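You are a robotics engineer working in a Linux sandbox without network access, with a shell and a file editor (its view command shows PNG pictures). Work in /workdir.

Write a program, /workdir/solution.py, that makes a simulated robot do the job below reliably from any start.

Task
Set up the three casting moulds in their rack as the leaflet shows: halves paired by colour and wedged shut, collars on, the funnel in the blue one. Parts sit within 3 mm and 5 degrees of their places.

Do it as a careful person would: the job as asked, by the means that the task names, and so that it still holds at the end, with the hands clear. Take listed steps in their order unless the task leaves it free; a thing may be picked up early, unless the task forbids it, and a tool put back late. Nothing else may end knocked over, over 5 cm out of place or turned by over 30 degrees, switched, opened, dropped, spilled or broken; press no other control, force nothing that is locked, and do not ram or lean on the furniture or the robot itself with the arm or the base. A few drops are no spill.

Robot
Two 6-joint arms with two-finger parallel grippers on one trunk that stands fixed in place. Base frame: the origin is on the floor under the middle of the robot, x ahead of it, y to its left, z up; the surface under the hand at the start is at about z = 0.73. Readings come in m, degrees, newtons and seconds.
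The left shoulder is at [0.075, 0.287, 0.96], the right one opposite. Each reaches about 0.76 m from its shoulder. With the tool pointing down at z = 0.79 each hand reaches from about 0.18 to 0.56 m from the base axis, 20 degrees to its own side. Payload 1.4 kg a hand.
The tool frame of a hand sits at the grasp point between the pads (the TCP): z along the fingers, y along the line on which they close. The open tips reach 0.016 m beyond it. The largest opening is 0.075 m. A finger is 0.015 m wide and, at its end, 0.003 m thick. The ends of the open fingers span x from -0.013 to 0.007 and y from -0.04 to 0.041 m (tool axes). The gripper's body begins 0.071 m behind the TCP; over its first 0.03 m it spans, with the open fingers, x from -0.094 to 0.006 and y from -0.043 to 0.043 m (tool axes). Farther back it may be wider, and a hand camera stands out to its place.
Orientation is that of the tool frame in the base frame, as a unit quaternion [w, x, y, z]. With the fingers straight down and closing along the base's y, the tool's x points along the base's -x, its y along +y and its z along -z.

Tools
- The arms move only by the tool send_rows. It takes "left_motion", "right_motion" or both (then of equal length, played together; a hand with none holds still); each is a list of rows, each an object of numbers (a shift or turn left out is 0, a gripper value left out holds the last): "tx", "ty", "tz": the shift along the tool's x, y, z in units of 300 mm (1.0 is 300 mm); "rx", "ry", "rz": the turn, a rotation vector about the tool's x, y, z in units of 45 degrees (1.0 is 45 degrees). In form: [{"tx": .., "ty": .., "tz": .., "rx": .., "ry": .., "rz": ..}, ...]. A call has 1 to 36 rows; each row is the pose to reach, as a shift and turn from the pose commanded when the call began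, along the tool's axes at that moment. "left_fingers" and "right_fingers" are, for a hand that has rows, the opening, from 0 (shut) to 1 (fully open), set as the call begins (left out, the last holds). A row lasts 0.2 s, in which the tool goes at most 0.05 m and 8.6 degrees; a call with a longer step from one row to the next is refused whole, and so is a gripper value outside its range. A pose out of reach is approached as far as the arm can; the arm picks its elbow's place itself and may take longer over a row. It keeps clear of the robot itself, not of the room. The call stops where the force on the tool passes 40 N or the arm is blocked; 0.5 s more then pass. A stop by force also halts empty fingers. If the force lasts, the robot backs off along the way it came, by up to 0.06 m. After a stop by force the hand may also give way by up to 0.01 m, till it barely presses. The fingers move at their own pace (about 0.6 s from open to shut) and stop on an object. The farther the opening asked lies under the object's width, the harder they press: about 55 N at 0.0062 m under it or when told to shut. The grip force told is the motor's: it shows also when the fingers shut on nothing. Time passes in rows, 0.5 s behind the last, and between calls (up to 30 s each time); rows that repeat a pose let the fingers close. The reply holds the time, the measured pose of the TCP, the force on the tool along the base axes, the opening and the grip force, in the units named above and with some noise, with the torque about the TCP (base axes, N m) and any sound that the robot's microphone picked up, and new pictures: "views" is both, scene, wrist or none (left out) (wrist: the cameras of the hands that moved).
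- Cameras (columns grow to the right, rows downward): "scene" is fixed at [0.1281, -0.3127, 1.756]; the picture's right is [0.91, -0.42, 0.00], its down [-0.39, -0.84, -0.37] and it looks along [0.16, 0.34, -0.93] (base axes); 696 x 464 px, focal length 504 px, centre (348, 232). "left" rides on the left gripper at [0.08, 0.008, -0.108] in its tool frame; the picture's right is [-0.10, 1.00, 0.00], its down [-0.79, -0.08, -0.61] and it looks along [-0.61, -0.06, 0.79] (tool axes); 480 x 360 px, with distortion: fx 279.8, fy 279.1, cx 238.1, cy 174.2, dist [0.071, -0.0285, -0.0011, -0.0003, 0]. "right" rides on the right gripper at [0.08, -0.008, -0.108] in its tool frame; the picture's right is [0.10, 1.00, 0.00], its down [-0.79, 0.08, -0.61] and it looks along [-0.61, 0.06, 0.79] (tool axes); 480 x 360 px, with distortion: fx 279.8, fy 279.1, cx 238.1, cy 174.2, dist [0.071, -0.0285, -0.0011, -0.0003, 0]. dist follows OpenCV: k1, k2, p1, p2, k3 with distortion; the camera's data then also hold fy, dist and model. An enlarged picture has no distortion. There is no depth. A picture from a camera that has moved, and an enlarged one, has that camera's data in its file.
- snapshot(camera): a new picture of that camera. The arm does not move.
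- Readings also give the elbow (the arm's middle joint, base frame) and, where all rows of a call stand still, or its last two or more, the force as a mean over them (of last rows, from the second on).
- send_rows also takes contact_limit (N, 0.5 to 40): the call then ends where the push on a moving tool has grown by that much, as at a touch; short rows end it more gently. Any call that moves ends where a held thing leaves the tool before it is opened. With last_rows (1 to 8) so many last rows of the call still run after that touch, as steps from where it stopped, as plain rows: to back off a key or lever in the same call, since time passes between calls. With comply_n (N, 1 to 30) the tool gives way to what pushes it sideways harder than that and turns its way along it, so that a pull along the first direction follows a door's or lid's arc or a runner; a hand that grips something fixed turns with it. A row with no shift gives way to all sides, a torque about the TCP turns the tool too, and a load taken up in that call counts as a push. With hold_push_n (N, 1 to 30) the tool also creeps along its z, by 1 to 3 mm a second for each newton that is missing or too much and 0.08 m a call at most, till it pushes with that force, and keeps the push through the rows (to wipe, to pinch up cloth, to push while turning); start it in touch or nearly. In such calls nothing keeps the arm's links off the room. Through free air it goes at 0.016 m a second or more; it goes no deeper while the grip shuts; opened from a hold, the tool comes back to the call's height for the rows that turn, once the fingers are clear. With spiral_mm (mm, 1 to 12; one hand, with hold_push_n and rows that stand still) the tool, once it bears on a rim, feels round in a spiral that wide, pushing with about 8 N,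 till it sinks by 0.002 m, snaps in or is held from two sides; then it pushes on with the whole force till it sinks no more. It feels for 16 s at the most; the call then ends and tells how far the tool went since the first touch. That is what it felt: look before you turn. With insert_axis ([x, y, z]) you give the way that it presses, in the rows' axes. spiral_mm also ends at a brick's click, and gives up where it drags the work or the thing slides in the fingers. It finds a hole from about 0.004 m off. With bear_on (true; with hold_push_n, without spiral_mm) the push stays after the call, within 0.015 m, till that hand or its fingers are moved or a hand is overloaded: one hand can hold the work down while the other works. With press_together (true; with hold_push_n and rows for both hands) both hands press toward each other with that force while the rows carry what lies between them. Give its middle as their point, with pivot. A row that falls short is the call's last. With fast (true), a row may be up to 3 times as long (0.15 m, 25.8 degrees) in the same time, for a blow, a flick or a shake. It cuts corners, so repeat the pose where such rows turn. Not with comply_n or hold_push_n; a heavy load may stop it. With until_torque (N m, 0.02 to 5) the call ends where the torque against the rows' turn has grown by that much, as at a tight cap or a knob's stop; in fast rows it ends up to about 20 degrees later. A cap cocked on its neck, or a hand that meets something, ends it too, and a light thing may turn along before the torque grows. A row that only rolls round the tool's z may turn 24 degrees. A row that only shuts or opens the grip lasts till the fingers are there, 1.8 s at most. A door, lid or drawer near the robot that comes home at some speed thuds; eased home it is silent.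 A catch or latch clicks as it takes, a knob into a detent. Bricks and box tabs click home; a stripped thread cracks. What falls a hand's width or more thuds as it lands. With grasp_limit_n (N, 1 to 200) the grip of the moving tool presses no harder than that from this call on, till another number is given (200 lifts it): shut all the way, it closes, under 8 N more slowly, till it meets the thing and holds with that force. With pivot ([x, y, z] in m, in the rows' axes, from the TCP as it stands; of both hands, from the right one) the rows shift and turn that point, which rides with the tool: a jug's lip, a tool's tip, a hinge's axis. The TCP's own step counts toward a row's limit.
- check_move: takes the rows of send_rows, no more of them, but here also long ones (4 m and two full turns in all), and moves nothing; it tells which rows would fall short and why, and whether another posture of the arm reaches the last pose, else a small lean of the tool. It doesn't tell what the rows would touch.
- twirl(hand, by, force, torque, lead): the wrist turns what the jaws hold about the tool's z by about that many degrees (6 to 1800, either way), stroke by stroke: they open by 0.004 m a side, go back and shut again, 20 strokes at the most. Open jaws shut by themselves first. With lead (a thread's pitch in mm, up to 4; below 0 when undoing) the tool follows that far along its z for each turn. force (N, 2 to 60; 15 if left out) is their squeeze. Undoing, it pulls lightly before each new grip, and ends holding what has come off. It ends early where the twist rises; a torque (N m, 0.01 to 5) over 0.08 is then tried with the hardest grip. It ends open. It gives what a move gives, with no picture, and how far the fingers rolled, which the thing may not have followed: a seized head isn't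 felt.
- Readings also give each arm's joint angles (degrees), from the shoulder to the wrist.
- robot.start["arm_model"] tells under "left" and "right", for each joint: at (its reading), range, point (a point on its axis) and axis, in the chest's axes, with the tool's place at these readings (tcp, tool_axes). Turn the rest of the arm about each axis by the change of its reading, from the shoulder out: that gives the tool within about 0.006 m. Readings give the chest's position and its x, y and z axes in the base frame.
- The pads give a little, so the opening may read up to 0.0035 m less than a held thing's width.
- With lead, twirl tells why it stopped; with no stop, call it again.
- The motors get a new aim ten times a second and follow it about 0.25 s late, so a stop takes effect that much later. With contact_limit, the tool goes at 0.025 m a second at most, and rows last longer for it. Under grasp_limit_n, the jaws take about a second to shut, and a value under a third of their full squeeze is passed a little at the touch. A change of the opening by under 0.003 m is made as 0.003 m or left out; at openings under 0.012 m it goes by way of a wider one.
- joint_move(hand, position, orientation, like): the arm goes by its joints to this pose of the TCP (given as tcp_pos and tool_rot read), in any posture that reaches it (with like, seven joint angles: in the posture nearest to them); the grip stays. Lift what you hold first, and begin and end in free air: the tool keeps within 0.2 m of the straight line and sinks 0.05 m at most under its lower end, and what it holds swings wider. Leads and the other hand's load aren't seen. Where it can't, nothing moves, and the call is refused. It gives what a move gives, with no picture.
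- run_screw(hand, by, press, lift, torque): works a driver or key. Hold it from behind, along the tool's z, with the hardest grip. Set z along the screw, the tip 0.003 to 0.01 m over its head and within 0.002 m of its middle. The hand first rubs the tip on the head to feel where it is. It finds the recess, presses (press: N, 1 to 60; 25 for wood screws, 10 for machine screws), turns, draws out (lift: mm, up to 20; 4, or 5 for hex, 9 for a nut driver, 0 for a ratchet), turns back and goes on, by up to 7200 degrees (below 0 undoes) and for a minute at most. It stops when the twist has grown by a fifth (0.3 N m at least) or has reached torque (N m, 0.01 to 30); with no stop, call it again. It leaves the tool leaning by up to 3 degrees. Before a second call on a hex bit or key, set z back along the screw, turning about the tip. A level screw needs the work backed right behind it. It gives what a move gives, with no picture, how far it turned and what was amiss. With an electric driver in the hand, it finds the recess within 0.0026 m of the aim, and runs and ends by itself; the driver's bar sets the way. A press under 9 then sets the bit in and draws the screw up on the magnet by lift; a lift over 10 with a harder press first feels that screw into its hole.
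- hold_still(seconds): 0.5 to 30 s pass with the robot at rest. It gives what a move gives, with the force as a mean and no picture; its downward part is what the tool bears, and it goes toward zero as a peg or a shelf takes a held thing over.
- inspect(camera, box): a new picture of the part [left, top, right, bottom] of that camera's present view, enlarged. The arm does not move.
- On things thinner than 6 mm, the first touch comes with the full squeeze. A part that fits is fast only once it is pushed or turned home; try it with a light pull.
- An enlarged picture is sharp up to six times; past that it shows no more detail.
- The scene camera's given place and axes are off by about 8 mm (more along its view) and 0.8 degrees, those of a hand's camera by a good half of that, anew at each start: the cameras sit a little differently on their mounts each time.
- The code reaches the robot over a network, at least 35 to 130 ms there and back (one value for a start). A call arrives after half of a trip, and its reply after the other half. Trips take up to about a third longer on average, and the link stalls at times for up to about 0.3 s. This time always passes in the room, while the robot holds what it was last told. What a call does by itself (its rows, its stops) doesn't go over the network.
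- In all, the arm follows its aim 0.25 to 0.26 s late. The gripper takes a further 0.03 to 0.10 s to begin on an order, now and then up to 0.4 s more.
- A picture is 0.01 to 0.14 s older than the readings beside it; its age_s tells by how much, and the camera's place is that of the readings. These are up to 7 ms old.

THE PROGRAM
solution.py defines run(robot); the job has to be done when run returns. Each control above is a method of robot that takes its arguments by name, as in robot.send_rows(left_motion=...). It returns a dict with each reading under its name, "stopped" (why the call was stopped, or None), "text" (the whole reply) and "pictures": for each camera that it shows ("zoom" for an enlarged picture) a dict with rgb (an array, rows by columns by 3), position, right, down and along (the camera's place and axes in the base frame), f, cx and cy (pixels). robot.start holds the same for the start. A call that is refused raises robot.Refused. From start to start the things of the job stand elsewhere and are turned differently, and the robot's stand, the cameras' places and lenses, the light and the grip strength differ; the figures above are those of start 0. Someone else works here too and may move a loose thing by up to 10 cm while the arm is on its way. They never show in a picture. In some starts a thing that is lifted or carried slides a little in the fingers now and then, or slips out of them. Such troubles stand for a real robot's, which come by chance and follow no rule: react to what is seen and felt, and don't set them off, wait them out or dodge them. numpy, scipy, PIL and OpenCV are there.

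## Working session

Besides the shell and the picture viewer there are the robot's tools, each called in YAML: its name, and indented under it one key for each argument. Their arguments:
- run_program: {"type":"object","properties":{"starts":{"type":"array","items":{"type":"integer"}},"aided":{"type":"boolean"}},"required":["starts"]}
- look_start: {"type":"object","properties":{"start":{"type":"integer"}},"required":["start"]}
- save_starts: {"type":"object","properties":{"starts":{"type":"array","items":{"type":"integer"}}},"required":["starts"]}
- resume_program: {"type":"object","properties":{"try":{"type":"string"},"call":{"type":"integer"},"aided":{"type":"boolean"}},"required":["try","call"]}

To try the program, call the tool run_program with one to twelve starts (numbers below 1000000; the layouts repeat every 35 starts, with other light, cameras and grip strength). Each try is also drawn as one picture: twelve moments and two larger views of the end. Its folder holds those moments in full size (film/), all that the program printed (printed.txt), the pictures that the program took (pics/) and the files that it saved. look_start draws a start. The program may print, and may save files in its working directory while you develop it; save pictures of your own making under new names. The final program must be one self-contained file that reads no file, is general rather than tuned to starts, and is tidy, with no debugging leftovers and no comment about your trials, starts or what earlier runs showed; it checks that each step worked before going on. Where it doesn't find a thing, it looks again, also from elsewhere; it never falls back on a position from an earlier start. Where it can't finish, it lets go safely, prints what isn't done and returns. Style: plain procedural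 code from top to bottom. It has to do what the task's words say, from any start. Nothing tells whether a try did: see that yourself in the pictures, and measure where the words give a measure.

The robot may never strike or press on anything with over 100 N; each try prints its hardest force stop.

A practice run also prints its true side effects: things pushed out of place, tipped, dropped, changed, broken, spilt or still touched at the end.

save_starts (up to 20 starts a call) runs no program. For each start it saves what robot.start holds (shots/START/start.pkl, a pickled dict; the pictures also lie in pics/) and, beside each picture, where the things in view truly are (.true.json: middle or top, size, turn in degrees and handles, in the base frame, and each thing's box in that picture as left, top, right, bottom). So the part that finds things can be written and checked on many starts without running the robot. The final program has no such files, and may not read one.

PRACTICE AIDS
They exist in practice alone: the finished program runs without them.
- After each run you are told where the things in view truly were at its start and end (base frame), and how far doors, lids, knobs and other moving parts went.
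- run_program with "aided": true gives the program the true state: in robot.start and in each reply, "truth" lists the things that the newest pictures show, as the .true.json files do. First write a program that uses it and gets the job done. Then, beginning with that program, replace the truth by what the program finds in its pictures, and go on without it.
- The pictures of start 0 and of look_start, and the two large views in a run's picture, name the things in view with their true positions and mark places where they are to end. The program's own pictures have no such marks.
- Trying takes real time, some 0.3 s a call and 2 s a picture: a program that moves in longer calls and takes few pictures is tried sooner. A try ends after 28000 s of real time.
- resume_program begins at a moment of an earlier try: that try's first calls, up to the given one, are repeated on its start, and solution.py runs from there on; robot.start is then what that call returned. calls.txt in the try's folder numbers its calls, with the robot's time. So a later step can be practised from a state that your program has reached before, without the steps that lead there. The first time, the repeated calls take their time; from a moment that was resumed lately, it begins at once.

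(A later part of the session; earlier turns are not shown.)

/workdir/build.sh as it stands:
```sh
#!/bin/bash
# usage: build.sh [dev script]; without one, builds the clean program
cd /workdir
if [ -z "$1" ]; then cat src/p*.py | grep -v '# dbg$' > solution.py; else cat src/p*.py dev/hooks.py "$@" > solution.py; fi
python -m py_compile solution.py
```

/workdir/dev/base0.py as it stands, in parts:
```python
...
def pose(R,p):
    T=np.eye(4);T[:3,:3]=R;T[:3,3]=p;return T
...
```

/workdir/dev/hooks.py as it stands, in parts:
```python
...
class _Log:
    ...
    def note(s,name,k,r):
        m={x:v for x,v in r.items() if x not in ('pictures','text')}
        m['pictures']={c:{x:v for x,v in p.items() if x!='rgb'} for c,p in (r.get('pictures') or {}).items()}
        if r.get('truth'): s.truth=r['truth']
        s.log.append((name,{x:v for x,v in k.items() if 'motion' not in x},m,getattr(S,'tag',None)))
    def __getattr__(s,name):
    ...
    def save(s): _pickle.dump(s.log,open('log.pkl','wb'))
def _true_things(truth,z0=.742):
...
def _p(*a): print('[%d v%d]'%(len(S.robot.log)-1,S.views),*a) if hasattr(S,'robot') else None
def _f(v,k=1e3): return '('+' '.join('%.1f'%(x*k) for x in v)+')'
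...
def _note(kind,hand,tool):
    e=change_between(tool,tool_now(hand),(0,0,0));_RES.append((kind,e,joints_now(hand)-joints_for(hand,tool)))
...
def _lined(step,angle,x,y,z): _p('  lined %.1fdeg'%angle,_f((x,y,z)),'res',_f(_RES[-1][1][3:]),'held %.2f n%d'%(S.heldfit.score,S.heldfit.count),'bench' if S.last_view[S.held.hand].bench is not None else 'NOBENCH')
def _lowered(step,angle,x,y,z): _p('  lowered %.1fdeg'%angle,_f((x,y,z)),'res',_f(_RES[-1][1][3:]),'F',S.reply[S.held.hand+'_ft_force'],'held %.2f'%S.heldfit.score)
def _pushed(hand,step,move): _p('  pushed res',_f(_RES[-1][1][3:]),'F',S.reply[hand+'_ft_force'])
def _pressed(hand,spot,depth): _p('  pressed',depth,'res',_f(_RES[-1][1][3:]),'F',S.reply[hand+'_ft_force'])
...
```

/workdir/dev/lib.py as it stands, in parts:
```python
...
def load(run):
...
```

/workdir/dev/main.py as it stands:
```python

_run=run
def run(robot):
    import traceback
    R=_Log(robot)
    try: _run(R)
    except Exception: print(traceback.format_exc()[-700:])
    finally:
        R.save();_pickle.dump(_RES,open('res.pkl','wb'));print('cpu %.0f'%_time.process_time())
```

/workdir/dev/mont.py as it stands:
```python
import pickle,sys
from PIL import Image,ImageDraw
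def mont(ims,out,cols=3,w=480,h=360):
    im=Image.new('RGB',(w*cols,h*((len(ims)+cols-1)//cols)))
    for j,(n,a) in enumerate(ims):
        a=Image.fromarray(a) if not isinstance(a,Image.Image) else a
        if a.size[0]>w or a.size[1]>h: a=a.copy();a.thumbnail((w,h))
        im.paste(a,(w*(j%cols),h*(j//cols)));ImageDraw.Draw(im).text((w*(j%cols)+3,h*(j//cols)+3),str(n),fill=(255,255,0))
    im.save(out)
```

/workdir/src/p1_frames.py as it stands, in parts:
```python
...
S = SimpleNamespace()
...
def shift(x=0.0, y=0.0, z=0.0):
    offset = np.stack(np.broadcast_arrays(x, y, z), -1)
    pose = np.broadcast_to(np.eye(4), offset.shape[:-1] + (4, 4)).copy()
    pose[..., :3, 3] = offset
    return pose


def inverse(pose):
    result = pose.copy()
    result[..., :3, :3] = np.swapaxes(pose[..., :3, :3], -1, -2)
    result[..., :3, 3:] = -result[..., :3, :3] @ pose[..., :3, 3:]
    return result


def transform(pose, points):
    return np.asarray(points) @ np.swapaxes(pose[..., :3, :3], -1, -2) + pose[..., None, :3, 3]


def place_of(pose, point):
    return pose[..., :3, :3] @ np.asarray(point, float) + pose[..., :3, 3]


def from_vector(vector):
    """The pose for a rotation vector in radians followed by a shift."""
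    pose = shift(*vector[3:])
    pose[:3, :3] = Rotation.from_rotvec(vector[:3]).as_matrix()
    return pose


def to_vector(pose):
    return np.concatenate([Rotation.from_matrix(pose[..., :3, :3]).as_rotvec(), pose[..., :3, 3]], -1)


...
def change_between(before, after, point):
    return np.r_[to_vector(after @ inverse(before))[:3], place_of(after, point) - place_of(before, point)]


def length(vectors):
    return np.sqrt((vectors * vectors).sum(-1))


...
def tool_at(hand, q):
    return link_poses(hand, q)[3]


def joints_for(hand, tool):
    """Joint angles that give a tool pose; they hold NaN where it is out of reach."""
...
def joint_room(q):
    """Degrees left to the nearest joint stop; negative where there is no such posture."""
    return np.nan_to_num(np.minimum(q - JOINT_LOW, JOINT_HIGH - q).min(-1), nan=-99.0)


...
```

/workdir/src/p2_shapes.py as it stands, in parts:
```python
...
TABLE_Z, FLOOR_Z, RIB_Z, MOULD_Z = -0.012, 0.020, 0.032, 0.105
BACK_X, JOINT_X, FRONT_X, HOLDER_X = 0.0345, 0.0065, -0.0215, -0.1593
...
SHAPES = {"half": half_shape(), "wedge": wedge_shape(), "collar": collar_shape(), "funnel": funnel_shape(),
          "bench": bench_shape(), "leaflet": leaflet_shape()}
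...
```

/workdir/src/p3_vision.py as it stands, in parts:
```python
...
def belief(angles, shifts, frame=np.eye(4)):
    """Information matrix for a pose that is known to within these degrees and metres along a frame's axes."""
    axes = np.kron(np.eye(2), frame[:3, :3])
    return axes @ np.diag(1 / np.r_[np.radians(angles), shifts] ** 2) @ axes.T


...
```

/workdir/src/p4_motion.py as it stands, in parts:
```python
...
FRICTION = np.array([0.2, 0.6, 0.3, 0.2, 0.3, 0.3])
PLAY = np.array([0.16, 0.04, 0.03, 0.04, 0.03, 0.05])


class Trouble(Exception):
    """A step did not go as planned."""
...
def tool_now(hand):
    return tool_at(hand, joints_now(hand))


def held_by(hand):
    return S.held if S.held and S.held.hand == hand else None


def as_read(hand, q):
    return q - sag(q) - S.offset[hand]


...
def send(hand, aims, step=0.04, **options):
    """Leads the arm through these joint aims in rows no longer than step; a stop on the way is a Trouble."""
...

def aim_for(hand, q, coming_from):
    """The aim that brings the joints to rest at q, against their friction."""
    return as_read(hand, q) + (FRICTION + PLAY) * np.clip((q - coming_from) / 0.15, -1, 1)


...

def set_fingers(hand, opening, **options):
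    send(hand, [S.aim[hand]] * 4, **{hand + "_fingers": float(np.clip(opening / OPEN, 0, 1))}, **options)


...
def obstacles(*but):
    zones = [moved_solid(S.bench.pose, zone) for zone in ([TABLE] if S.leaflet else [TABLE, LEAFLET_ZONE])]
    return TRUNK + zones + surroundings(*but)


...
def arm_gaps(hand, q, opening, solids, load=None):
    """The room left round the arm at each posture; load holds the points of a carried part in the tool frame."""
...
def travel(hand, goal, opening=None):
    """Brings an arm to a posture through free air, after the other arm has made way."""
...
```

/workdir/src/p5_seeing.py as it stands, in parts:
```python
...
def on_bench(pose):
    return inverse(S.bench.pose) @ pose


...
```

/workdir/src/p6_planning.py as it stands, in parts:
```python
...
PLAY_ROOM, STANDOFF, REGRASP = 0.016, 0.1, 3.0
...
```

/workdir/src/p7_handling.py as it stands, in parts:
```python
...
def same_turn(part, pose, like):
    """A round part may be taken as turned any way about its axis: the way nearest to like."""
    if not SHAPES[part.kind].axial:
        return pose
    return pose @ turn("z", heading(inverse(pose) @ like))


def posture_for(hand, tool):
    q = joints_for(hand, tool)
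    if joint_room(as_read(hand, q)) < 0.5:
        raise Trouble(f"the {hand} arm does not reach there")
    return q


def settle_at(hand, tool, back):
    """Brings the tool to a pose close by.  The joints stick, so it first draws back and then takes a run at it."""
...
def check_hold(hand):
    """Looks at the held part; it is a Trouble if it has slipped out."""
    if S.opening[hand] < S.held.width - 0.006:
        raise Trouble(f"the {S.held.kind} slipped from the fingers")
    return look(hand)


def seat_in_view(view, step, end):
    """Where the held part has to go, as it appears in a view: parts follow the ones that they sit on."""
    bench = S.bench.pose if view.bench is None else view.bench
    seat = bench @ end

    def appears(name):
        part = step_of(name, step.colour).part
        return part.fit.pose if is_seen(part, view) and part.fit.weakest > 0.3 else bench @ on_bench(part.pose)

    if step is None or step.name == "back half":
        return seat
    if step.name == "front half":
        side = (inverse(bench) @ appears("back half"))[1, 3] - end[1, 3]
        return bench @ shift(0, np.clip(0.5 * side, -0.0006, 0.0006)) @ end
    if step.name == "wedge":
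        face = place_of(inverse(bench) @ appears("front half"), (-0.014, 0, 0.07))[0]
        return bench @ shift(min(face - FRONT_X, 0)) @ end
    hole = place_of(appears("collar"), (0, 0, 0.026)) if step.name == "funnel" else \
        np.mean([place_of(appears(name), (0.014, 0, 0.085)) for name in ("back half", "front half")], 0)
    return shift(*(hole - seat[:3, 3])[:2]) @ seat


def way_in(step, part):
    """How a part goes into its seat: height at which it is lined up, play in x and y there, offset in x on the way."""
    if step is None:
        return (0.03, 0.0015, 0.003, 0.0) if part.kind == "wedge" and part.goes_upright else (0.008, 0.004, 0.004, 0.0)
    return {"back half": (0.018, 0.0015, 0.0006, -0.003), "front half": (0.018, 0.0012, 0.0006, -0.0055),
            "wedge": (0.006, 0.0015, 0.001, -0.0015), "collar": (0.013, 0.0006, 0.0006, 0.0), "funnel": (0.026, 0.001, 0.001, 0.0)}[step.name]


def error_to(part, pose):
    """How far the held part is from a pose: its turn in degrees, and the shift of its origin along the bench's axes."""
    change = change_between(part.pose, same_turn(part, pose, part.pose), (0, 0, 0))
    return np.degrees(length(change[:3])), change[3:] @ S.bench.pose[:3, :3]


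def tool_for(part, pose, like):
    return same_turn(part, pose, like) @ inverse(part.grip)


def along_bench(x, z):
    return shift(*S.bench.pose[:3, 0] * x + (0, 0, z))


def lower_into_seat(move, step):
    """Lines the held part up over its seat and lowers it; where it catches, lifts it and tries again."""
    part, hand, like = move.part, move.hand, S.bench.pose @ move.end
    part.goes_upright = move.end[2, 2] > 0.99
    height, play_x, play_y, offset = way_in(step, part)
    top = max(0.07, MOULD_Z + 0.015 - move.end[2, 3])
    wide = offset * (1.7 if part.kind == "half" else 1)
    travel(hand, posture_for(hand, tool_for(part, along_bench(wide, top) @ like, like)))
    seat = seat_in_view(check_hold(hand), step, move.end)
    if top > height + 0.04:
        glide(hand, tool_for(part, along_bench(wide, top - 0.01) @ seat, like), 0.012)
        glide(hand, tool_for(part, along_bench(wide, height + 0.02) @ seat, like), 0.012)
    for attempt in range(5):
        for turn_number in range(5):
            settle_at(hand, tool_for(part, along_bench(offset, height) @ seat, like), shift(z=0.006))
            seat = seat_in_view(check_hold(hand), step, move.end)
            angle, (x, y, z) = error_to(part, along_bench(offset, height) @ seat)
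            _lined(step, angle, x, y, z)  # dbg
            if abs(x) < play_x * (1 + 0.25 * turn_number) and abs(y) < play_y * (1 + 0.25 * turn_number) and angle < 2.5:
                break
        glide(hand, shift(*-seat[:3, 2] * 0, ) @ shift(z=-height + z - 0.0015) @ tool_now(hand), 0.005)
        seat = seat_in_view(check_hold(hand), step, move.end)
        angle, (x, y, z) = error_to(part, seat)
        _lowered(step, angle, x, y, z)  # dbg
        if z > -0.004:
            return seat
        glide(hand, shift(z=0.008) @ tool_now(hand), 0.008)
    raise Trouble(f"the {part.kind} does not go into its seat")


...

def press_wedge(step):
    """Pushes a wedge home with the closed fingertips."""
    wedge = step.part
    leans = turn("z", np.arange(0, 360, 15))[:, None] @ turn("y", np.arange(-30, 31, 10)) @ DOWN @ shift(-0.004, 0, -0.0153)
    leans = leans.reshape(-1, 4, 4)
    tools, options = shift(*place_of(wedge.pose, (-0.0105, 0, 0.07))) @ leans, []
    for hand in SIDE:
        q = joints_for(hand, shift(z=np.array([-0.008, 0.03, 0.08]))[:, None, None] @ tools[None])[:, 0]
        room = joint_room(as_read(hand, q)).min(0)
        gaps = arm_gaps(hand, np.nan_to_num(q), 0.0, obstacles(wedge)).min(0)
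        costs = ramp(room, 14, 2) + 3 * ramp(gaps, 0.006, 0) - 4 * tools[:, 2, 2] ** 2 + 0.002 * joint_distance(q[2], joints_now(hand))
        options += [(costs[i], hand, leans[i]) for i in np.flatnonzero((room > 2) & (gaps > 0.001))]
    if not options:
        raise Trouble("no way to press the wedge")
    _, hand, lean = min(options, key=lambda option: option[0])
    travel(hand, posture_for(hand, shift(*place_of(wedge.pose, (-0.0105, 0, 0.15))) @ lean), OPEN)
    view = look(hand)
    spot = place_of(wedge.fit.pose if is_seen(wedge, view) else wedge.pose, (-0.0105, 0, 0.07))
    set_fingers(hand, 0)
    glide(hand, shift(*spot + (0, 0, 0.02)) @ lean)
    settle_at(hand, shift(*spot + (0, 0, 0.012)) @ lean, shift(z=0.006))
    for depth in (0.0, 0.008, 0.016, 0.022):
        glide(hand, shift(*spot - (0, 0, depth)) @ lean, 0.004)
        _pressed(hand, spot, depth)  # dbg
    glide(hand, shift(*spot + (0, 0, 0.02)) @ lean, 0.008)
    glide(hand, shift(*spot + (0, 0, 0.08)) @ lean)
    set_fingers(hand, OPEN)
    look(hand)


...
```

```bash
cd /workdir && head -c 9000 runs/013_start0/printed.txt
```

```text
[33 v15] surveyed 13 parts [] leaflet True mount {'left': np.float64(0.9368425038630442), 'right': np.float64(0.9406122274810883)}
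[33 v15] back half blue left final cost 0.5 from (-91.1 -115.0 1.6) w58 tilt 1>0
[35 v16]   pick 0.035 seen 0.76 (-0.7 1.9 1.9) 0.6deg gap 16.8
[37 v17]   pick 0.0 seen 0.76 (0.1 1.4 0.9) 0.4deg gap 16.1
[40 v17]   grip 57.8 of 58.0, 33N res (-0.3 -0.4 0.9)
[48 v20]   lined 0.7deg (2.3 -0.7 2.4) res (-1.1 -0.0 -2.8) held 0.72 n120 bench
[50 v21]   lined 0.3deg (-0.7 0.4 1.6) res (-0.1 0.0 -2.2) held 0.74 n121 bench
[52 v22]   lowered 0.1deg (3.0 -0.3 -1.6) res (-0.3 0.1 4.0) F [0.8, -0.6, 3.8] held 0.72
[53 v22]   pushed res (-2.6 -0.1 -0.0) F [-4.2, 0.6, 0.3]
[57 v23]   DONE (-2.8 -5.2 2.1) (-0.2 -0.7 0.6) score 0.63 seen
[57 v23] back half green right final cost 0.1 from (36.4 -302.0 0.4) w58 tilt 12>12
[60 v24]   pick 0.035 seen 0.86 (0.7 0.6 -0.9) 0.7deg gap 18.4
[62 v25]   pick 0.0 seen 0.78 (-0.1 0.9 -1.5) 0.6deg gap 17.6
[65 v25]   grip 57.8 of 58.0, 33N res (-0.7 0.2 -0.2)
[73 v28]   lined 1.2deg (2.3 2.4 6.0) res (-2.4 -2.2 -5.2) held 0.77 n124 bench
[75 v29]   lined 0.9deg (2.2 2.7 5.1) res (-1.6 -2.1 -5.4) held 0.78 n124 bench
[77 v30]   lined 0.7deg (1.8 2.5 3.5) res (-1.3 -1.6 -3.6) held 0.79 n124 bench
[79 v31]   lined 0.7deg (2.8 2.3 4.3) res (-1.7 -1.6 -4.0) held 0.76 n124 bench
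[81 v32]   lined 0.6deg (1.8 1.5 3.4) res (-2.0 -1.4 -3.8) held 0.78 n124 bench
[83 v33]   lowered 0.8deg (5.9 0.9 -0.5) res (-0.3 0.4 2.5) F [1.6, 0.9, 3.5] held 0.69
[84 v33]   pushed res (-5.3 0.1 -0.2) F [-4.8, -3.1, -0.3]
[88 v34]   DONE (-4.1 -0.5 -0.0) (-0.4 -0.3 0.2) score 0.72 seen
[88 v34] back half yellow right final cost 0.1 from (-44.0 -239.3 0.8) w58 tilt 12>12
[90 v35]   pick 0.035 seen 0.89 (0.2 -0.2 0.4) 0.4deg gap 30.0
[92 v36]   pick 0.0 seen 0.85 (-0.5 -0.3 0.7) 0.5deg gap 30.0
[95 v36]   grip 57.8 of 58.0, 34N res (-0.9 -0.4 0.1)
[103 v39]   lined 0.7deg (1.2 2.3 4.0) res (-1.6 -1.8 -2.9) held 0.63 n123 NOBENCH
[105 v40]   lined 0.7deg (2.0 1.9 3.4) res (-1.6 -1.2 -3.4) held 0.65 n123 NOBENCH
[107 v41]   lined 0.9deg (4.3 2.5 5.1) res (-3.4 -1.8 -5.1) held 0.69 n123 NOBENCH
[109 v42]   lined 0.3deg (2.3 0.9 3.8) res (-1.8 -0.7 -3.8) held 0.67 n120 NOBENCH
[111 v43]   lowered 0.4deg (6.2 1.6 -0.7) res (-1.0 -0.6 2.2) F [-0.8, -0.9, 3.8] held 0.59
[112 v43]   pushed res (-5.8 0.1 0.2) F [-5.2, -2.7, 0.7]
[116 v44]   DONE (-4.6 -1.0 0.4) (-0.2 -0.2 0.1) score 0.69 seen
[116 v44] front half blue left final cost 0.6 from (67.3 204.4 -0.6) w58 tilt 1>0
[119 v45]   pick 0.035 seen 0.75 (0.8 1.0 0.4) 0.2deg gap 8.7
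[121 v46]   pick 0.0 seen 0.76 (1.3 -0.1 0.5) 0.2deg gap 7.7
[124 v46]   grip 57.8 of 58.0, 33N res (-0.2 -0.6 0.9)
[132 v49]   lined 0.6deg (1.7 -1.8 2.7) res (-0.5 0.7 -1.8) held 0.74 n134 bench
[134 v50]   lined 0.7deg (2.1 -2.8 4.0) res (-1.7 2.0 -3.9) held 0.72 n132 bench
[136 v51]   lined 0.6deg (0.4 -0.7 1.4) res (-1.2 0.8 -2.3) held 0.75 n135 bench
[138 v52]   lowered 0.7deg (7.1 -0.9 -1.6) res (0.5 -0.3 3.5) F [0.2, -0.4, 3.8] held 0.76
[139 v52]   pushed res (-5.1 0.1 0.3) F [-4.0, 1.1, 0.3]
[143 v53]   DONE (-4.6 -0.1 1.2) (-0.3 -0.2 -0.1) score 0.64 seen
[143 v53] front half green left final cost 0.7 from (24.7 323.3 0.4) w58 tilt 12>12
[145 v54]   pick 0.035 seen 0.78 (1.1 -0.6 0.8) 0.7deg gap 30.0
[147 v55]   pick 0.0 seen 0.85 (1.5 -0.7 0.6) 0.6deg gap 30.0
[150 v55]   grip 57.8 of 58.0, 34N res (-0.3 -0.4 -0.4)
[158 v58]   lined 0.6deg (3.3 -1.6 3.6) res (-2.3 1.0 -2.6) held 0.77 n124 bench
[160 v59]   lined 0.5deg (2.6 -1.3 2.1) res (-2.2 1.4 -3.1) held 0.75 n128 bench
[162 v60]   lined 0.6deg (1.4 -2.4 3.2) res (-1.4 1.8 -2.9) held 0.76 n127 bench
[164 v61]   lined 0.6deg (3.1 -2.4 2.6) res (-2.0 1.9 -2.7) held 0.75 n127 bench
[166 v62]   lined 0.6deg (2.4 -1.6 2.6) res (-2.0 1.0 -2.3) held 0.75 n128 bench
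[168 v63]   lowered 0.5deg (8.3 0.7 -6.9) res (-0.6 -1.2 9.3) F [1.7, -1.0, 5.6] held 0.76
[171 v64]   lined 1.0deg (3.8 -1.6 2.8) res (-2.8 2.0 -4.0) held 0.77 n124 bench
[173 v65]   lined 0.7deg (4.0 -2.2 3.3) res (-3.0 1.6 -3.1) held 0.76 n124 bench
[175 v66]   lined 0.9deg (4.0 -1.1 3.8) res (-2.5 1.2 -3.5) held 0.77 n124 bench
[177 v67]   lined 0.5deg (2.0 -1.3 1.5) res (-2.1 0.6 -2.0) held 0.77 n127 bench
[179 v68]   lined 0.7deg (2.7 -1.8 2.7) res (-2.0 1.0 -1.9) held 0.76 n126 bench
[181 v69]   lowered 0.4deg (7.7 0.0 -2.7) res (0.2 -0.9 3.8) F [0.4, -1.2, 2.9] held 0.77
[182 v69]   pushed res (-6.6 -0.0 0.0) F [-5.1, 2.6, 0.4]
[186 v70]   DONE (-5.7 0.8 1.2) (0.3 -0.9 0.2) score 0.61 seen
[186 v70] front half yellow left final cost 0.7 from (-92.4 372.0 1.4) w58 tilt 23>24
[188 v71]   pick 0.035 seen 0.64 (0.4 0.4 0.2) 0.1deg gap 30.0
[190 v72]   pick 0.0 seen 0.69 (0.9 0.1 0.5) 0.1deg gap 30.0
[193 v72]   grip 57.8 of 58.0, 35N res (-0.4 -0.7 -0.2)
[201 v75]   lined 1.4deg (3.7 -3.1 4.7) res (-2.1 1.8 -4.1) held 0.67 n120 bench
[203 v76]   lined 0.9deg (3.7 -1.8 3.0) res (-2.8 1.6 -3.5) held 0.71 n120 NOBENCH
[205 v77]   lined 0.7deg (2.4 -1.8 3.1) res (-2.0 1.2 -3.2) held 0.70 n122 NOBENCH
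[207 v78]   lined 1.0deg (2.6 -2.9 4.2) res (-1.4 2.4 -4.2) held 0.69 n121 NOBENCH
[209 v79]   lined 0.9deg (3.9 -2.5 3.4) res (-3.6 2.0 -3.6) held 0.71 n120 bench
[211 v80]   lowered 0.9deg (6.7 -1.6 -2.2) res (0.8 -0.9 3.7) F [-0.6, -0.8, 2.3] held 0.68
[212 v80]   pushed res (-4.7 -0.3 -0.2) F [-4.1, 3.2, 0.2]
[216 v81]   DONE (-4.5 0.4 0.5) (0.1 1.6 -0.7) score 0.59 seen
[216 v81] wedge blue left final cost 2.2 from (-152.2 0.8 1.1) w40 tilt 0>0
[218 v82]   pick 0.035 seen 0.65 (-1.7 -1.3 0.3) 0.2deg gap 16.3
[220 v83]   pick 0.0 seen 0.84 (-1.1 -1.1 0.6) 0.5deg gap 16.2
[223 v83]   grip 39.5 of 40.0, 27N res (0.1 0.5 0.1)
[231 v86]   lined 1.5deg (2.0 3.4 -3.1) res (0.4 -1.4 3.5) held 0.80 n61 bench
[233 v87]   lined 0.6deg (0.3 -1.7 -3.5) res (0.4 1.0 2.8) held 0.71 n73 bench
[235 v88]   lined 0.8deg (-1.0 -2.0 -0.8) res (-0.1 1.2 0.5) held 0.79 n65 bench
[237 v89]   lined 0.3deg (-1.1 -0.4 -0.5) res (0.8 0.3 0.5) held 0.83 n73 bench
[239 v90]   lowered 0.4deg (-0.8 0.3 1.1) res (1.3 -0.1 0.6) F [-1.7, 1.0, 1.8] held 0.79
[250 v92]   pressed 0.0 res (0.4 1.1 4.0) F [1.0, 2.3, 2.7]
[251 v92]   pressed 0.008 res (0.9 1.4 8.2) F [1.3, 3.2, 5.5]
[252 v92]   pressed 0.016 res (2.4 1.0 15.2) F [-1.2, 1.9, 6.9]
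[253 v92]   pressed 0.022 res (2.1 1.1 20.1) F [-1.7, 1.7, 9.2]
[257 v93]   DONE (2.4 -3.2 4.2) (1.7 1.4 0.4) score 0.61 UNSEEN
[257 v93] wedge green left final cost 3.3 from (-156.5 75.8 1.2) w40 tilt 1>0
[260 v94]   pick 0.035 seen 0.53 (3.1 0.2 0.9) 0.2deg gap 17.7
[262 v95]   pick 0.0 seen 0.78 (3.5 -0.6 0.5) 0.4deg gap 17.0
[265 v95]   grip 39.3 of 40.0, 27N res (0.1 0.1 -0.0)
[273 v98]   lined 0.5deg (2.6 1.8 -6.1) res (0.7 -0.4 5.6) held 0.66 n60 bench
[275 v99]   lined 0.8deg (2.3 2.1 -6.2) res (-2.4 -1.8 5.7) held 0.65 n61 bench
[277 v100]   lined 1.0deg (1.2 3.2 -5.8) res (-1.1 -2.0 6.6) held 0.69 n58 bench
[279 v101]   lined 1.5deg (-0.4 3.2 -5.8) res (0.3 -1.6 6.0) held 0.61 n62 bench
[281 v102]   lined 2.9deg (3.8 -6.6 -9.2) res (-0.6 1.5 5.9) held 0.54 n75 bench
[283 v103]   lowered 2.6deg (5.6 -6.5 -14.7) res (-0.6 0.8 15.8) F [2.5, -1.3, 10.9] held 0.57
[286 v104]   lined 0.9deg (0.9 -1.0 -6.4) res (-2.0 3.2 9.0) held 0.68 n52 bench
[288 v105]   lined 0.5deg (2.4 -0.1 -6.7) res (-1.4 0.7 6.7) held 0.68 n49 bench
[290 v106]   lined 3.3deg (-0.3 4.2 -6.4) res (-0.4 -1.2 6.4) held 0.59 n70 bench
[292 v107]   lined 1.6deg (0.7 -3.4 -6.4) res (0.4 2.4 6.8) held 0.59 n61 bench
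[294 v108]   lined 0.6deg (0.4 -4.7 -6.4) res (-0.7 3.2 6.1) held 0.52 n61 bench
[296 v109]   lowered 0.2deg (2.0 -4.4 -12.2) res (-0.4 0.7 13.2) F [-3.0, 2.5, 7.1] held 0.53
[299 v110]   lined 0.4deg (0.7 -2.0 -6.0) res (0.2 2.0 7.2) held 0.58 n61 bench
[301 v111]   lined 0.1deg (0.1 -4.1 -6.3) res (-1.6 2.3 5.4) held 0.58 n60 bench
[303 v112]   lined 0.4deg (0.3 -4.2 -6.3) res (0.1 3.7 6.5) held 0.61 n61 bench
[305 v113]   lined 0.4deg (0.2 -4.0 -6.2) res (-0.0 3.8 6.4) held 0.58 n60 bench
[307 v114]   lined 0.4deg (-0.4 -4.0 -6.0) res (0.0 3.7 6.1) held 0.61 n61 bench
[309 v115]   lowered 0.5deg (0.9 -3.7 -12.0) res (0.2 0.2 13.1) F [2.2, -2.1, 9.3] held 0.58
[312 v116]   lined 2.6deg (3.1 -6.8 -7.6) res (0.3 4.4 6.5) held 0.57 n71 bench
[314 v117]   lined 1.2deg (0.7 -3.6 -6.5) res (-0.7 4.7 7.2) held 0.73 n50 bench
[316 v118]   lined 0.7deg (2.4 0.4 -6.4) res (-2.3 0.4 7.0) held 0.53 n61 bench
[318 v119]   lined 1.0deg (2.6 4.7 -6.4) res (-1.8 -2.0 6.4) held 0.68 n60 bench
[320 v120]   lined 0.9deg (3.7 3.9 -6.1) res (-3.9 -3.8 6.4) held 0.73 n61 bench
[322 v121]   lowered 1.2deg (5.4 3.9 -12.1) res (-0.8 -0.3 13.4) F [0.2, -0.7, 8.4] held 0.70
[325 v122]   lined 1.3deg (0.8 5.6 -6.5) res (-0.6 -3.1 6.1) held 0.68 n60 bench
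[327 v123]   lined 1.3deg (4.4 4.9 -6.1) res (-3.2 -4.6 6.7) held 0.73 n60 bench
[329 v124]   lined 1.3deg (3.3 5.5 -6.1) res (-3.1 -3.9 6.3) held 0.74 n60 bench
[331 v125]   lined 0.9deg (3.8 4.1 -6.1) res (-2.1 -3.4 6.1) held 0.72 n60 bench
[333 v126]   li
```

View /workdir/runs/013_start0/film.png

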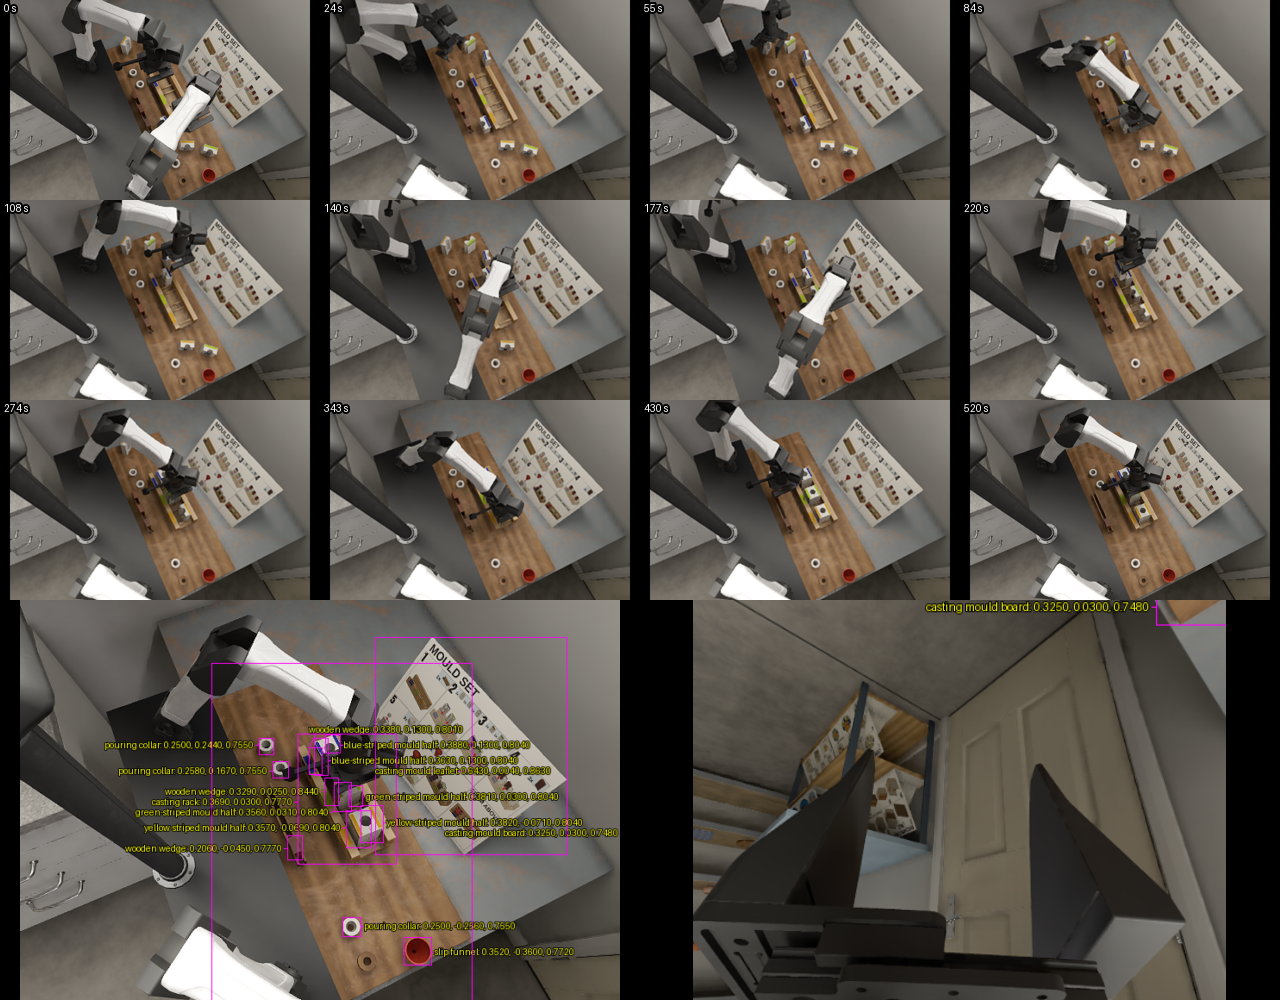

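```bash
cd /workdir && cat > tmp/j1.py <<'EOF'
exec(open('dev/lib.py').read())
R=pickle.load(open(f'runs/{sys.argv[1]}/res.pkl','rb'))
for k,e,dq in R[:75]: print(k[0],dq.round(2),(e[3:]*1e3).round(1))
EOF
python tmp/j1.py 013_start0 | sed -n '1,48p'; sed -n '1,3p;34,60p' runs/013_start0/calls.txt | cut -c1-150
```

```text
g [ 0.09 -0.28  0.27 -0.24  0.01  0.16] [-0.5 -0.6  0.9]
g [ 0.09 -0.26  0.22 -0.16  0.09  0.12] [-0.3 -0.4  0.9]
g [ 0.    0.66  0.03 -0.07  0.07 -0.19] [-0.   0.6 -5. ]
g [ 0.    0.14  0.39 -0.46 -0.13 -0.04] [-0.2 -0.3 -2.5]
g [ 0.    0.16  0.22 -0.21 -0.04  0.07] [-0.6  0.1 -1.9]
s [ 0.06  0.41  0.07 -0.05 -0.03  0.02] [-1.1 -0.  -2.8]
s [ 0.04  0.18  0.24 -0.42  0.04 -0.18] [-0.1  0.  -2.2]
g [ 0.   -0.48 -0.2   0.63  0.    0.03] [-0.3  0.1  4. ]
g [ 0.13  0.05  0.04  0.48 -0.12  0.01] [-2.6 -0.1 -0. ]
g [-0.02  0.31 -0.09  0.17 -0.14 -0.07] [-0.8  0.1 -1.4]
g [-0.    0.25  0.11  0.06  0.   -0.02] [-0.8  0.4 -1.9]
g [ 0.03  0.16 -0.11  0.28  0.04 -0.1 ] [-0.7 -0.1 -0.5]
g [-0.01 -0.03  0.1   0.04 -0.12 -0.1 ] [-0.7  0.2 -0.2]
g [0.   0.51 0.25 0.04 0.08 0.03] [-2.  -0.4 -3.9]
g [ 0.11  0.47 -0.03  0.44 -0.1  -0.15] [-2.4 -0.8 -3.5]
g [ 0.11  0.62 -0.48  0.7   0.04  0.01] [-1.7 -0.6 -2.7]
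s [ 0.01  0.45  0.42  0.01 -0.03 -0.14] [-2.4 -2.2 -5.2]
s [-0.12  0.52  0.33 -0.06 -0.23 -0.12] [-1.6 -2.1 -5.4]
s [-0.15  0.39  0.16  0.09 -0.34 -0.14] [-1.3 -1.6 -3.6]
s [ 0.    0.42  0.18  0.13 -0.   -0.04] [-1.7 -1.6 -4. ]
s [ 0.09  0.24  0.44 -0.1   0.12  0.07] [-2.  -1.4 -3.8]
g [ 0.   -0.08 -0.46  0.63 -0.15  0.09] [-0.3  0.4  2.5]
g [ 0.3  -0.19  0.4   0.5  -0.43  0.17] [-5.3  0.1 -0.2]
g [-0.01  0.41 -0.01  0.08 -0.15 -0.21] [-0.9 -0.6 -3. ]
g [-0.07 -0.    0.39 -0.17 -0.12 -0.17] [-0.5 -0.9 -1.7]
g [ 0.19  0.1  -0.03  0.26 -0.03 -0.02] [-1.4  0.6 -0.3]
g [-0.07 -0.12  0.12  0.13 -0.12 -0.18] [-0.9 -0.4  0.1]
g [ 0.   -0.03  0.68 -0.15 -0.02  0.  ] [-2.9 -1.  -2.8]
g [-0.05  0.31  0.18 -0.03 -0.34 -0.2 ] [-1.1 -0.1 -2.7]
g [-0.05  0.22  0.35 -0.09  0.05 -0.13] [-1.3 -1.6 -2.9]
s [-0.16  0.26  0.31  0.   -0.15  0.03] [-1.6 -1.8 -2.9]
s [0.08 0.39 0.2  0.01 0.22 0.05] [-1.6 -1.2 -3.4]
s [ 0.05  0.42  0.58 -0.12 -0.02  0.01] [-3.4 -1.8 -5.1]
s [ 0.05  0.29  0.48 -0.35 -0.02  0.  ] [-1.8 -0.7 -3.8]
g [ 0.   -0.33 -0.03  0.48 -0.02  0.  ] [-1.  -0.6  2.2]
g [ 0.23 -0.37  0.56  0.53 -0.54  0.3 ] [-5.8  0.1  0.2]
g [-0.05  0.24  0.18 -0.06 -0.08 -0.16] [-0.9 -0.9 -2.3]
g [-0.1   0.06  0.52 -0.31 -0.16 -0.07] [-0.9 -0.9 -2.6]
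g [ 0.17 -0.01 -0.12  0.11 -0.15 -0.23] [-0.  -1.4  0.6]
g [-0.01 -0.3   0.26 -0.19 -0.26  0.  ] [-0.2 -0.6  0.9]
g [-0.    0.47  0.32 -0.17  0.   -0.  ] [-1.1  0.2 -4.3]
g [ 0.08  0.23  0.34 -0.43  0.13  0.04] [-0.1 -0.1 -2.8]
g [ 0.08  0.19  0.19 -0.22  0.17  0.03] [-0.4  0.2 -1.9]
s [-0.02  0.21  0.14 -0.13  0.09 -0.07] [-0.5  0.7 -1.8]
s [-0.07  0.46  0.35 -0.13  0.23  0.17] [-1.7  2.  -3.9]
s [-0.01  0.13  0.41 -0.3   0.01 -0.02] [-1.2  0.8 -2.3]
g [-0.   -0.14 -0.66  0.92 -0.    0.  ] [ 0.5 -0.3  3.5]
g [ 0.17 -0.07  0.26  0.74 -0.44 -0.07] [-5.1  0.1  0.3]
1 6.5 s send_rows
2 6.5 s snapshot
3 10.2 s send_rows
34 77.8 s send_rows
35 78.0 s snapshot
36 81.9 s send_rows
37 82.0 s snapshot
38 84.2 s send_rows
39 86.2 s send_rows
40 87.5 s send_rows
41 89.5 s send_rows
42 89.5 s snapshot
43 92.5 s send_rows
44 92.6 s snapshot
45 93.8 s send_rows
46 95.7 s send_rows
47 97.6 s send_rows
48 97.8 s snapshot
49 100.1 s send_rows
50 100.2 s snapshot
51 102.0 s send_rows
52 102.0 s snapshot
53 103.6 s send_rows
54 105.0 s send_rows
55 107.0 s send_rows
56 108.4 s send_rows
57 108.5 s snapshot
58 114.1 s send_rows
59 117.7 s send_rows
60 117.8 s snapshot
```

```bash
cd /workdir && python - <<'EOF'
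s=open('src/p4_motion.py').read()
s=s.replace('''PLAY = np.array([0.16, 0.04, 0.03, 0.04, 0.03, 0.05])
''','''PLAY = np.array([0.16, 0.04, 0.03, 0.04, 0.03, 0.05])
STIFFNESS = np.array([100.0, 100, 100, 100, 100, 100])
WEIGHTS = {"half": 1.7, "wedge": 0.2, "collar": 0.3, "funnel": 0.2}
''')
a=s.index('def aim_for');b=s.index('def set_fingers')
s=s[:a]+'''def wind_up(hand, q, force):
    """How far the aim must lead the soft joints for the tool to exert a force."""
    levers = (tool_at(hand, q[..., None, :] + 0.01 * np.eye(6)) - tool_at(hand, q)[..., None, :, :])[..., :3, 3] / np.radians(0.01)
    return np.degrees(levers @ force / STIFFNESS)


def aim_for(hand, q, coming_from, force=(0, 0, 0)):
    """The aim that brings the joints to rest at q, against their friction and the load, pushing with a force."""
    weight = WEIGHTS[S.held.kind] if held_by(hand) else 0.0
    lead = wind_up(hand, q, np.add(force, (0, 0, weight)))
    return as_read(hand, q) + lead + (FRICTION + PLAY) * np.clip((q - coming_from) / 0.15, -1, 1)


def glide(hand, tool, step=0.02, force=(0, 0, 0)):
    """Moves the tool along a straight line, and at its end pushes with a force."""
    start = tool_now(hand)
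    move = to_vector(inverse(start) @ tool)
    parts = np.linspace(0, 1, 2 + int(length(move[3:]) / 0.018))
    path = joints_for(hand, np.array([start @ from_vector(move * part) for part in parts]))
    if joint_room(as_read(hand, path[1:])).min() < 0:
        raise Trouble(f"the {hand} arm cannot follow a straight line here")
    send(hand, [*aim_for(hand, path[1:-1], path[:-2]), aim_for(hand, path[-1], path[-2], force)], step)
    _note("glide", hand, tool)  # dbg


def relax(hand):
    """Takes the tension out of the joints without moving them."""
    send(hand, [S.read[hand]], 0.008)


'''+s[b:]
open('src/p4_motion.py','w').write(s)

s=open('src/p7_handling.py').read()
a=s.index('def way_in');b=s.index('def error_to')
s=s[:a]+s[b:]
a=s.index('def lower_into_seat')
s=s[:a]+'''# For each kind of seat: the level of its mouth, the play allowed there in x and y, and the offset in x on the way in.
SEATS = {"back half": (RIB_Z, 0.0018, 0.0007, -0.003), "front half": (RIB_Z, 0.0012, 0.0007, -0.005),
         "wedge": (0.062, 0.0012, 0.001, 0.0), "collar": (MOULD_Z, 0.0007, 0.0007, 0.0), "funnel": (0.123, 0.001, 0.001, 0.0),
         "holder": (0.024, 0.0015, 0.003, 0.0), "board": (0.004, 0.004, 0.004, 0.0)}


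def find_seat(move, step):
    return seat_in_view(check_hold(move.hand), step, move.end)


def line_up(move, step, seat, hover, play):
    """Brings the held part to a point over its seat, correcting until the picture shows it there."""
    part, hand = move.part, move.hand
    for attempt in range(6):
        settle_at(hand, tool_for(part, hover @ seat, S.bench.pose @ move.end), shift(z=0.006))
        seat = find_seat(move, step)
        angle, error = error_to(part, hover @ seat)
        _lined(step, angle, *error)  # dbg
        if (abs(error[:2]) < np.array(play) * (1 + 0.2 * attempt)).all() and angle < 2.5:
            break
    return seat


def lower_into_seat(move, step):
    """Lines the held part up over its seat and lowers it; where it catches, lifts it and tries again."""
    part, hand, like = move.part, move.hand, S.bench.pose @ move.end
    mouth, *play, offset = SEATS[step.name if step else "holder" if part.kind == "wedge" and move.end[2, 2] > 0.99 else "board"]
    bottom = transform(move.end, SHAPES[part.kind].corners)[:, 2].min()
    height, top = mouth + 0.006 - bottom, max(mouth + 0.04, MOULD_Z + 0.015) - bottom
    travel(hand, posture_for(hand, tool_for(part, along_bench(1.7 * offset, top) @ like, like)))
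    seat = find_seat(move, step)
    if part.kind == "wedge" and step:
        drop = [z for z in np.arange(-0.009, 0.02, 0.002) if room_at(move, shift(z=z) @ seat) > 0.002]
        move.end, height = shift(z=min(drop, default=0)) @ move.end, height - min(drop, default=0)
        seat = shift(z=min(drop, default=0)) @ seat
    if room_at(move, seat) < -0.002:
        raise Trouble(f"the {part.kind} sits badly in the fingers")
    for level in [level for level in (top - 0.01, height + 0.012) if height < level < top]:
        glide(hand, tool_for(part, along_bench(1.7 * offset, level) @ seat, like), 0.012)
    for attempt in range(5):
        seat = line_up(move, step, seat, along_bench(offset, height), play)
        stop_short = 0.002 if offset else -0.001
        glide(hand, shift(z=error_to(part, seat)[1][2] + stop_short) @ tool_now(hand), 0.005)
        seat = find_seat(move, step)
        angle, error = error_to(part, seat)
        _lowered(step, angle, *error)  # dbg
        if -error[2] < max(0.004, min(0.006, height - 0.01) + stop_short):
            return seat
        glide(hand, shift(z=0.008) @ tool_now(hand), 0.008)
    raise Trouble(f"the {part.kind} does not go into its seat")


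def room_at(move, pose):
    """The room round the opened hand when the held part is at a pose."""
    q = posture_for(move.hand, tool_for(move.part, pose, S.bench.pose @ move.end))
    return arm_gaps(move.hand, q, move.width + PLAY_ROOM, obstacles(move.part))


def let_go(hand):
    """Opens the fingers a little and draws the hand back along them."""
    relax(hand)
    if S.held:
        S.held.spread, S.held = np.linalg.inv(belief([3] * 3, [0.003] * 3)), None
    set_fingers(hand, S.opening[hand] + PLAY_ROOM - 0.002, grasp_limit_n=200)
    glide(hand, tool_now(hand) @ shift(z=-0.04), 0.008)
    glide(hand, tool_now(hand) @ shift(z=0.04 - STANDOFF))


def place(move, step):
    part, hand = move.part, move.hand
    seat = lower_into_seat(move, step)
    if step and part.kind == "half":
        x, _, z = error_to(part, seat)[1]
        for sink, push in ((0.001, 2), (-0.001, 4)):
            x, _, z = error_to(part, seat)[1]
            glide(hand, along_bench(x, z + sink) @ tool_now(hand), 0.003, push * S.bench.pose[:3, 0])
            _pushed(hand, step, move)  # dbg
    let_go(hand)
    part.pose = same_turn(part, S.bench.pose @ (step.pose if step and part.kind == "wedge" else move.end), part.pose)
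    if step:
        step.part, part.step = part, step
        part.spread = np.linalg.inv(belief([3] * 3, [0.003, 0.003, 0.01 if part.kind == "wedge" else 0.003]))
    look(hand)


'''+s[s.index('def press_wedge'):]
s=s.replace('''        x, _, z = error_to(part, seat)[1]
        for sink, push''','''        for sink, push''')
s=s.replace('''    for depth in (0.0, 0.008, 0.016, 0.022):
        glide(hand, shift(*spot - (0, 0, depth)) @ lean, 0.004)
        _pressed(hand, spot, depth)  # dbg
    glide(hand, shift(*spot + (0, 0, 0.02)) @ lean, 0.008)
''','''    for push in (4, 8, 14, 20):
        spot[2] = min(spot[2], place_of(tool_now(hand), (0.004, 0, 0.0153))[2])
        glide(hand, shift(*spot - (0, 0, 0.001)) @ lean, 0.004, (0, 0, -push))
        _pressed(hand, spot, push)  # dbg
    relax(hand)
    glide(hand, shift(*spot + (0, 0, 0.02)) @ lean, 0.008)
''')
s=s.replace('''        return bench @ shift(min(face - FRONT_X, 0)) @ end''','''        return bench @ shift(max(face - 0.0025, (face - 0.0285) / 2) - end[0, 3]) @ end''')
open('src/p7_handling.py','w').write(s)

s=open('dev/hooks.py').read()
s=s.replace("getattr(S,'tag',None)))","dict(getattr(S,'aim',{}))))")
s+='''
import copy as _copy
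_STATES=[];_look=look
def look(hand,picture=None):
    if hasattr(S,'robot'): _STATES.append((hand,len(S.robot.log),_pickle.dumps({k:v for k,v in vars(S).items() if k not in('robot','last_view','finger_mask','reply')})))
    return _look(hand,picture)
def _truth_near(p):
    th=_true_things(S.robot.truth or [])
    if th and not hasattr(S,'B'):
        B=[t for l in S.robot.log for t in _true_things(l[2].get('truth') or []) if t.kind=='bench']
        if B: S.B=B[0].pose
    c=place_of(on_bench(p.pose),SHAPES[p.kind].middle);th=[t for t in th if t.kind==p.kind]
    if not th: return None
    t=min(th,key=lambda t:length(place_of(inverse(S.B),t.centre)-c));return inverse(S.B)@t.pose,t.tilt
def _done(step):
    p=step.part;e=change_between(step.pose,same_turn(p,on_bench(p.pose),step.pose),SHAPES[p.kind].middle);t=_truth_near(p)
    _p('  DONE',_f(e[3:]),_f(e[:3],57.3),'score %.2f'%p.fit.score,'seen' if p.seen_in==S.views else 'UNSEEN',*(('TRUE',_f(change_between(step.pose,t[0],SHAPES[p.kind].middle)[3:]),t[1]) if t else ()))
'''
open('dev/hooks.py','w').write(s)
s=open('dev/main.py').read()
s=s.replace("R.save();","R.save();_pickle.dump(_STATES,open('states.pkl','wb'));")
open('dev/main.py','w').write(s)
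EOF
./build.sh dev/main.py
```

```text
(no output)
```

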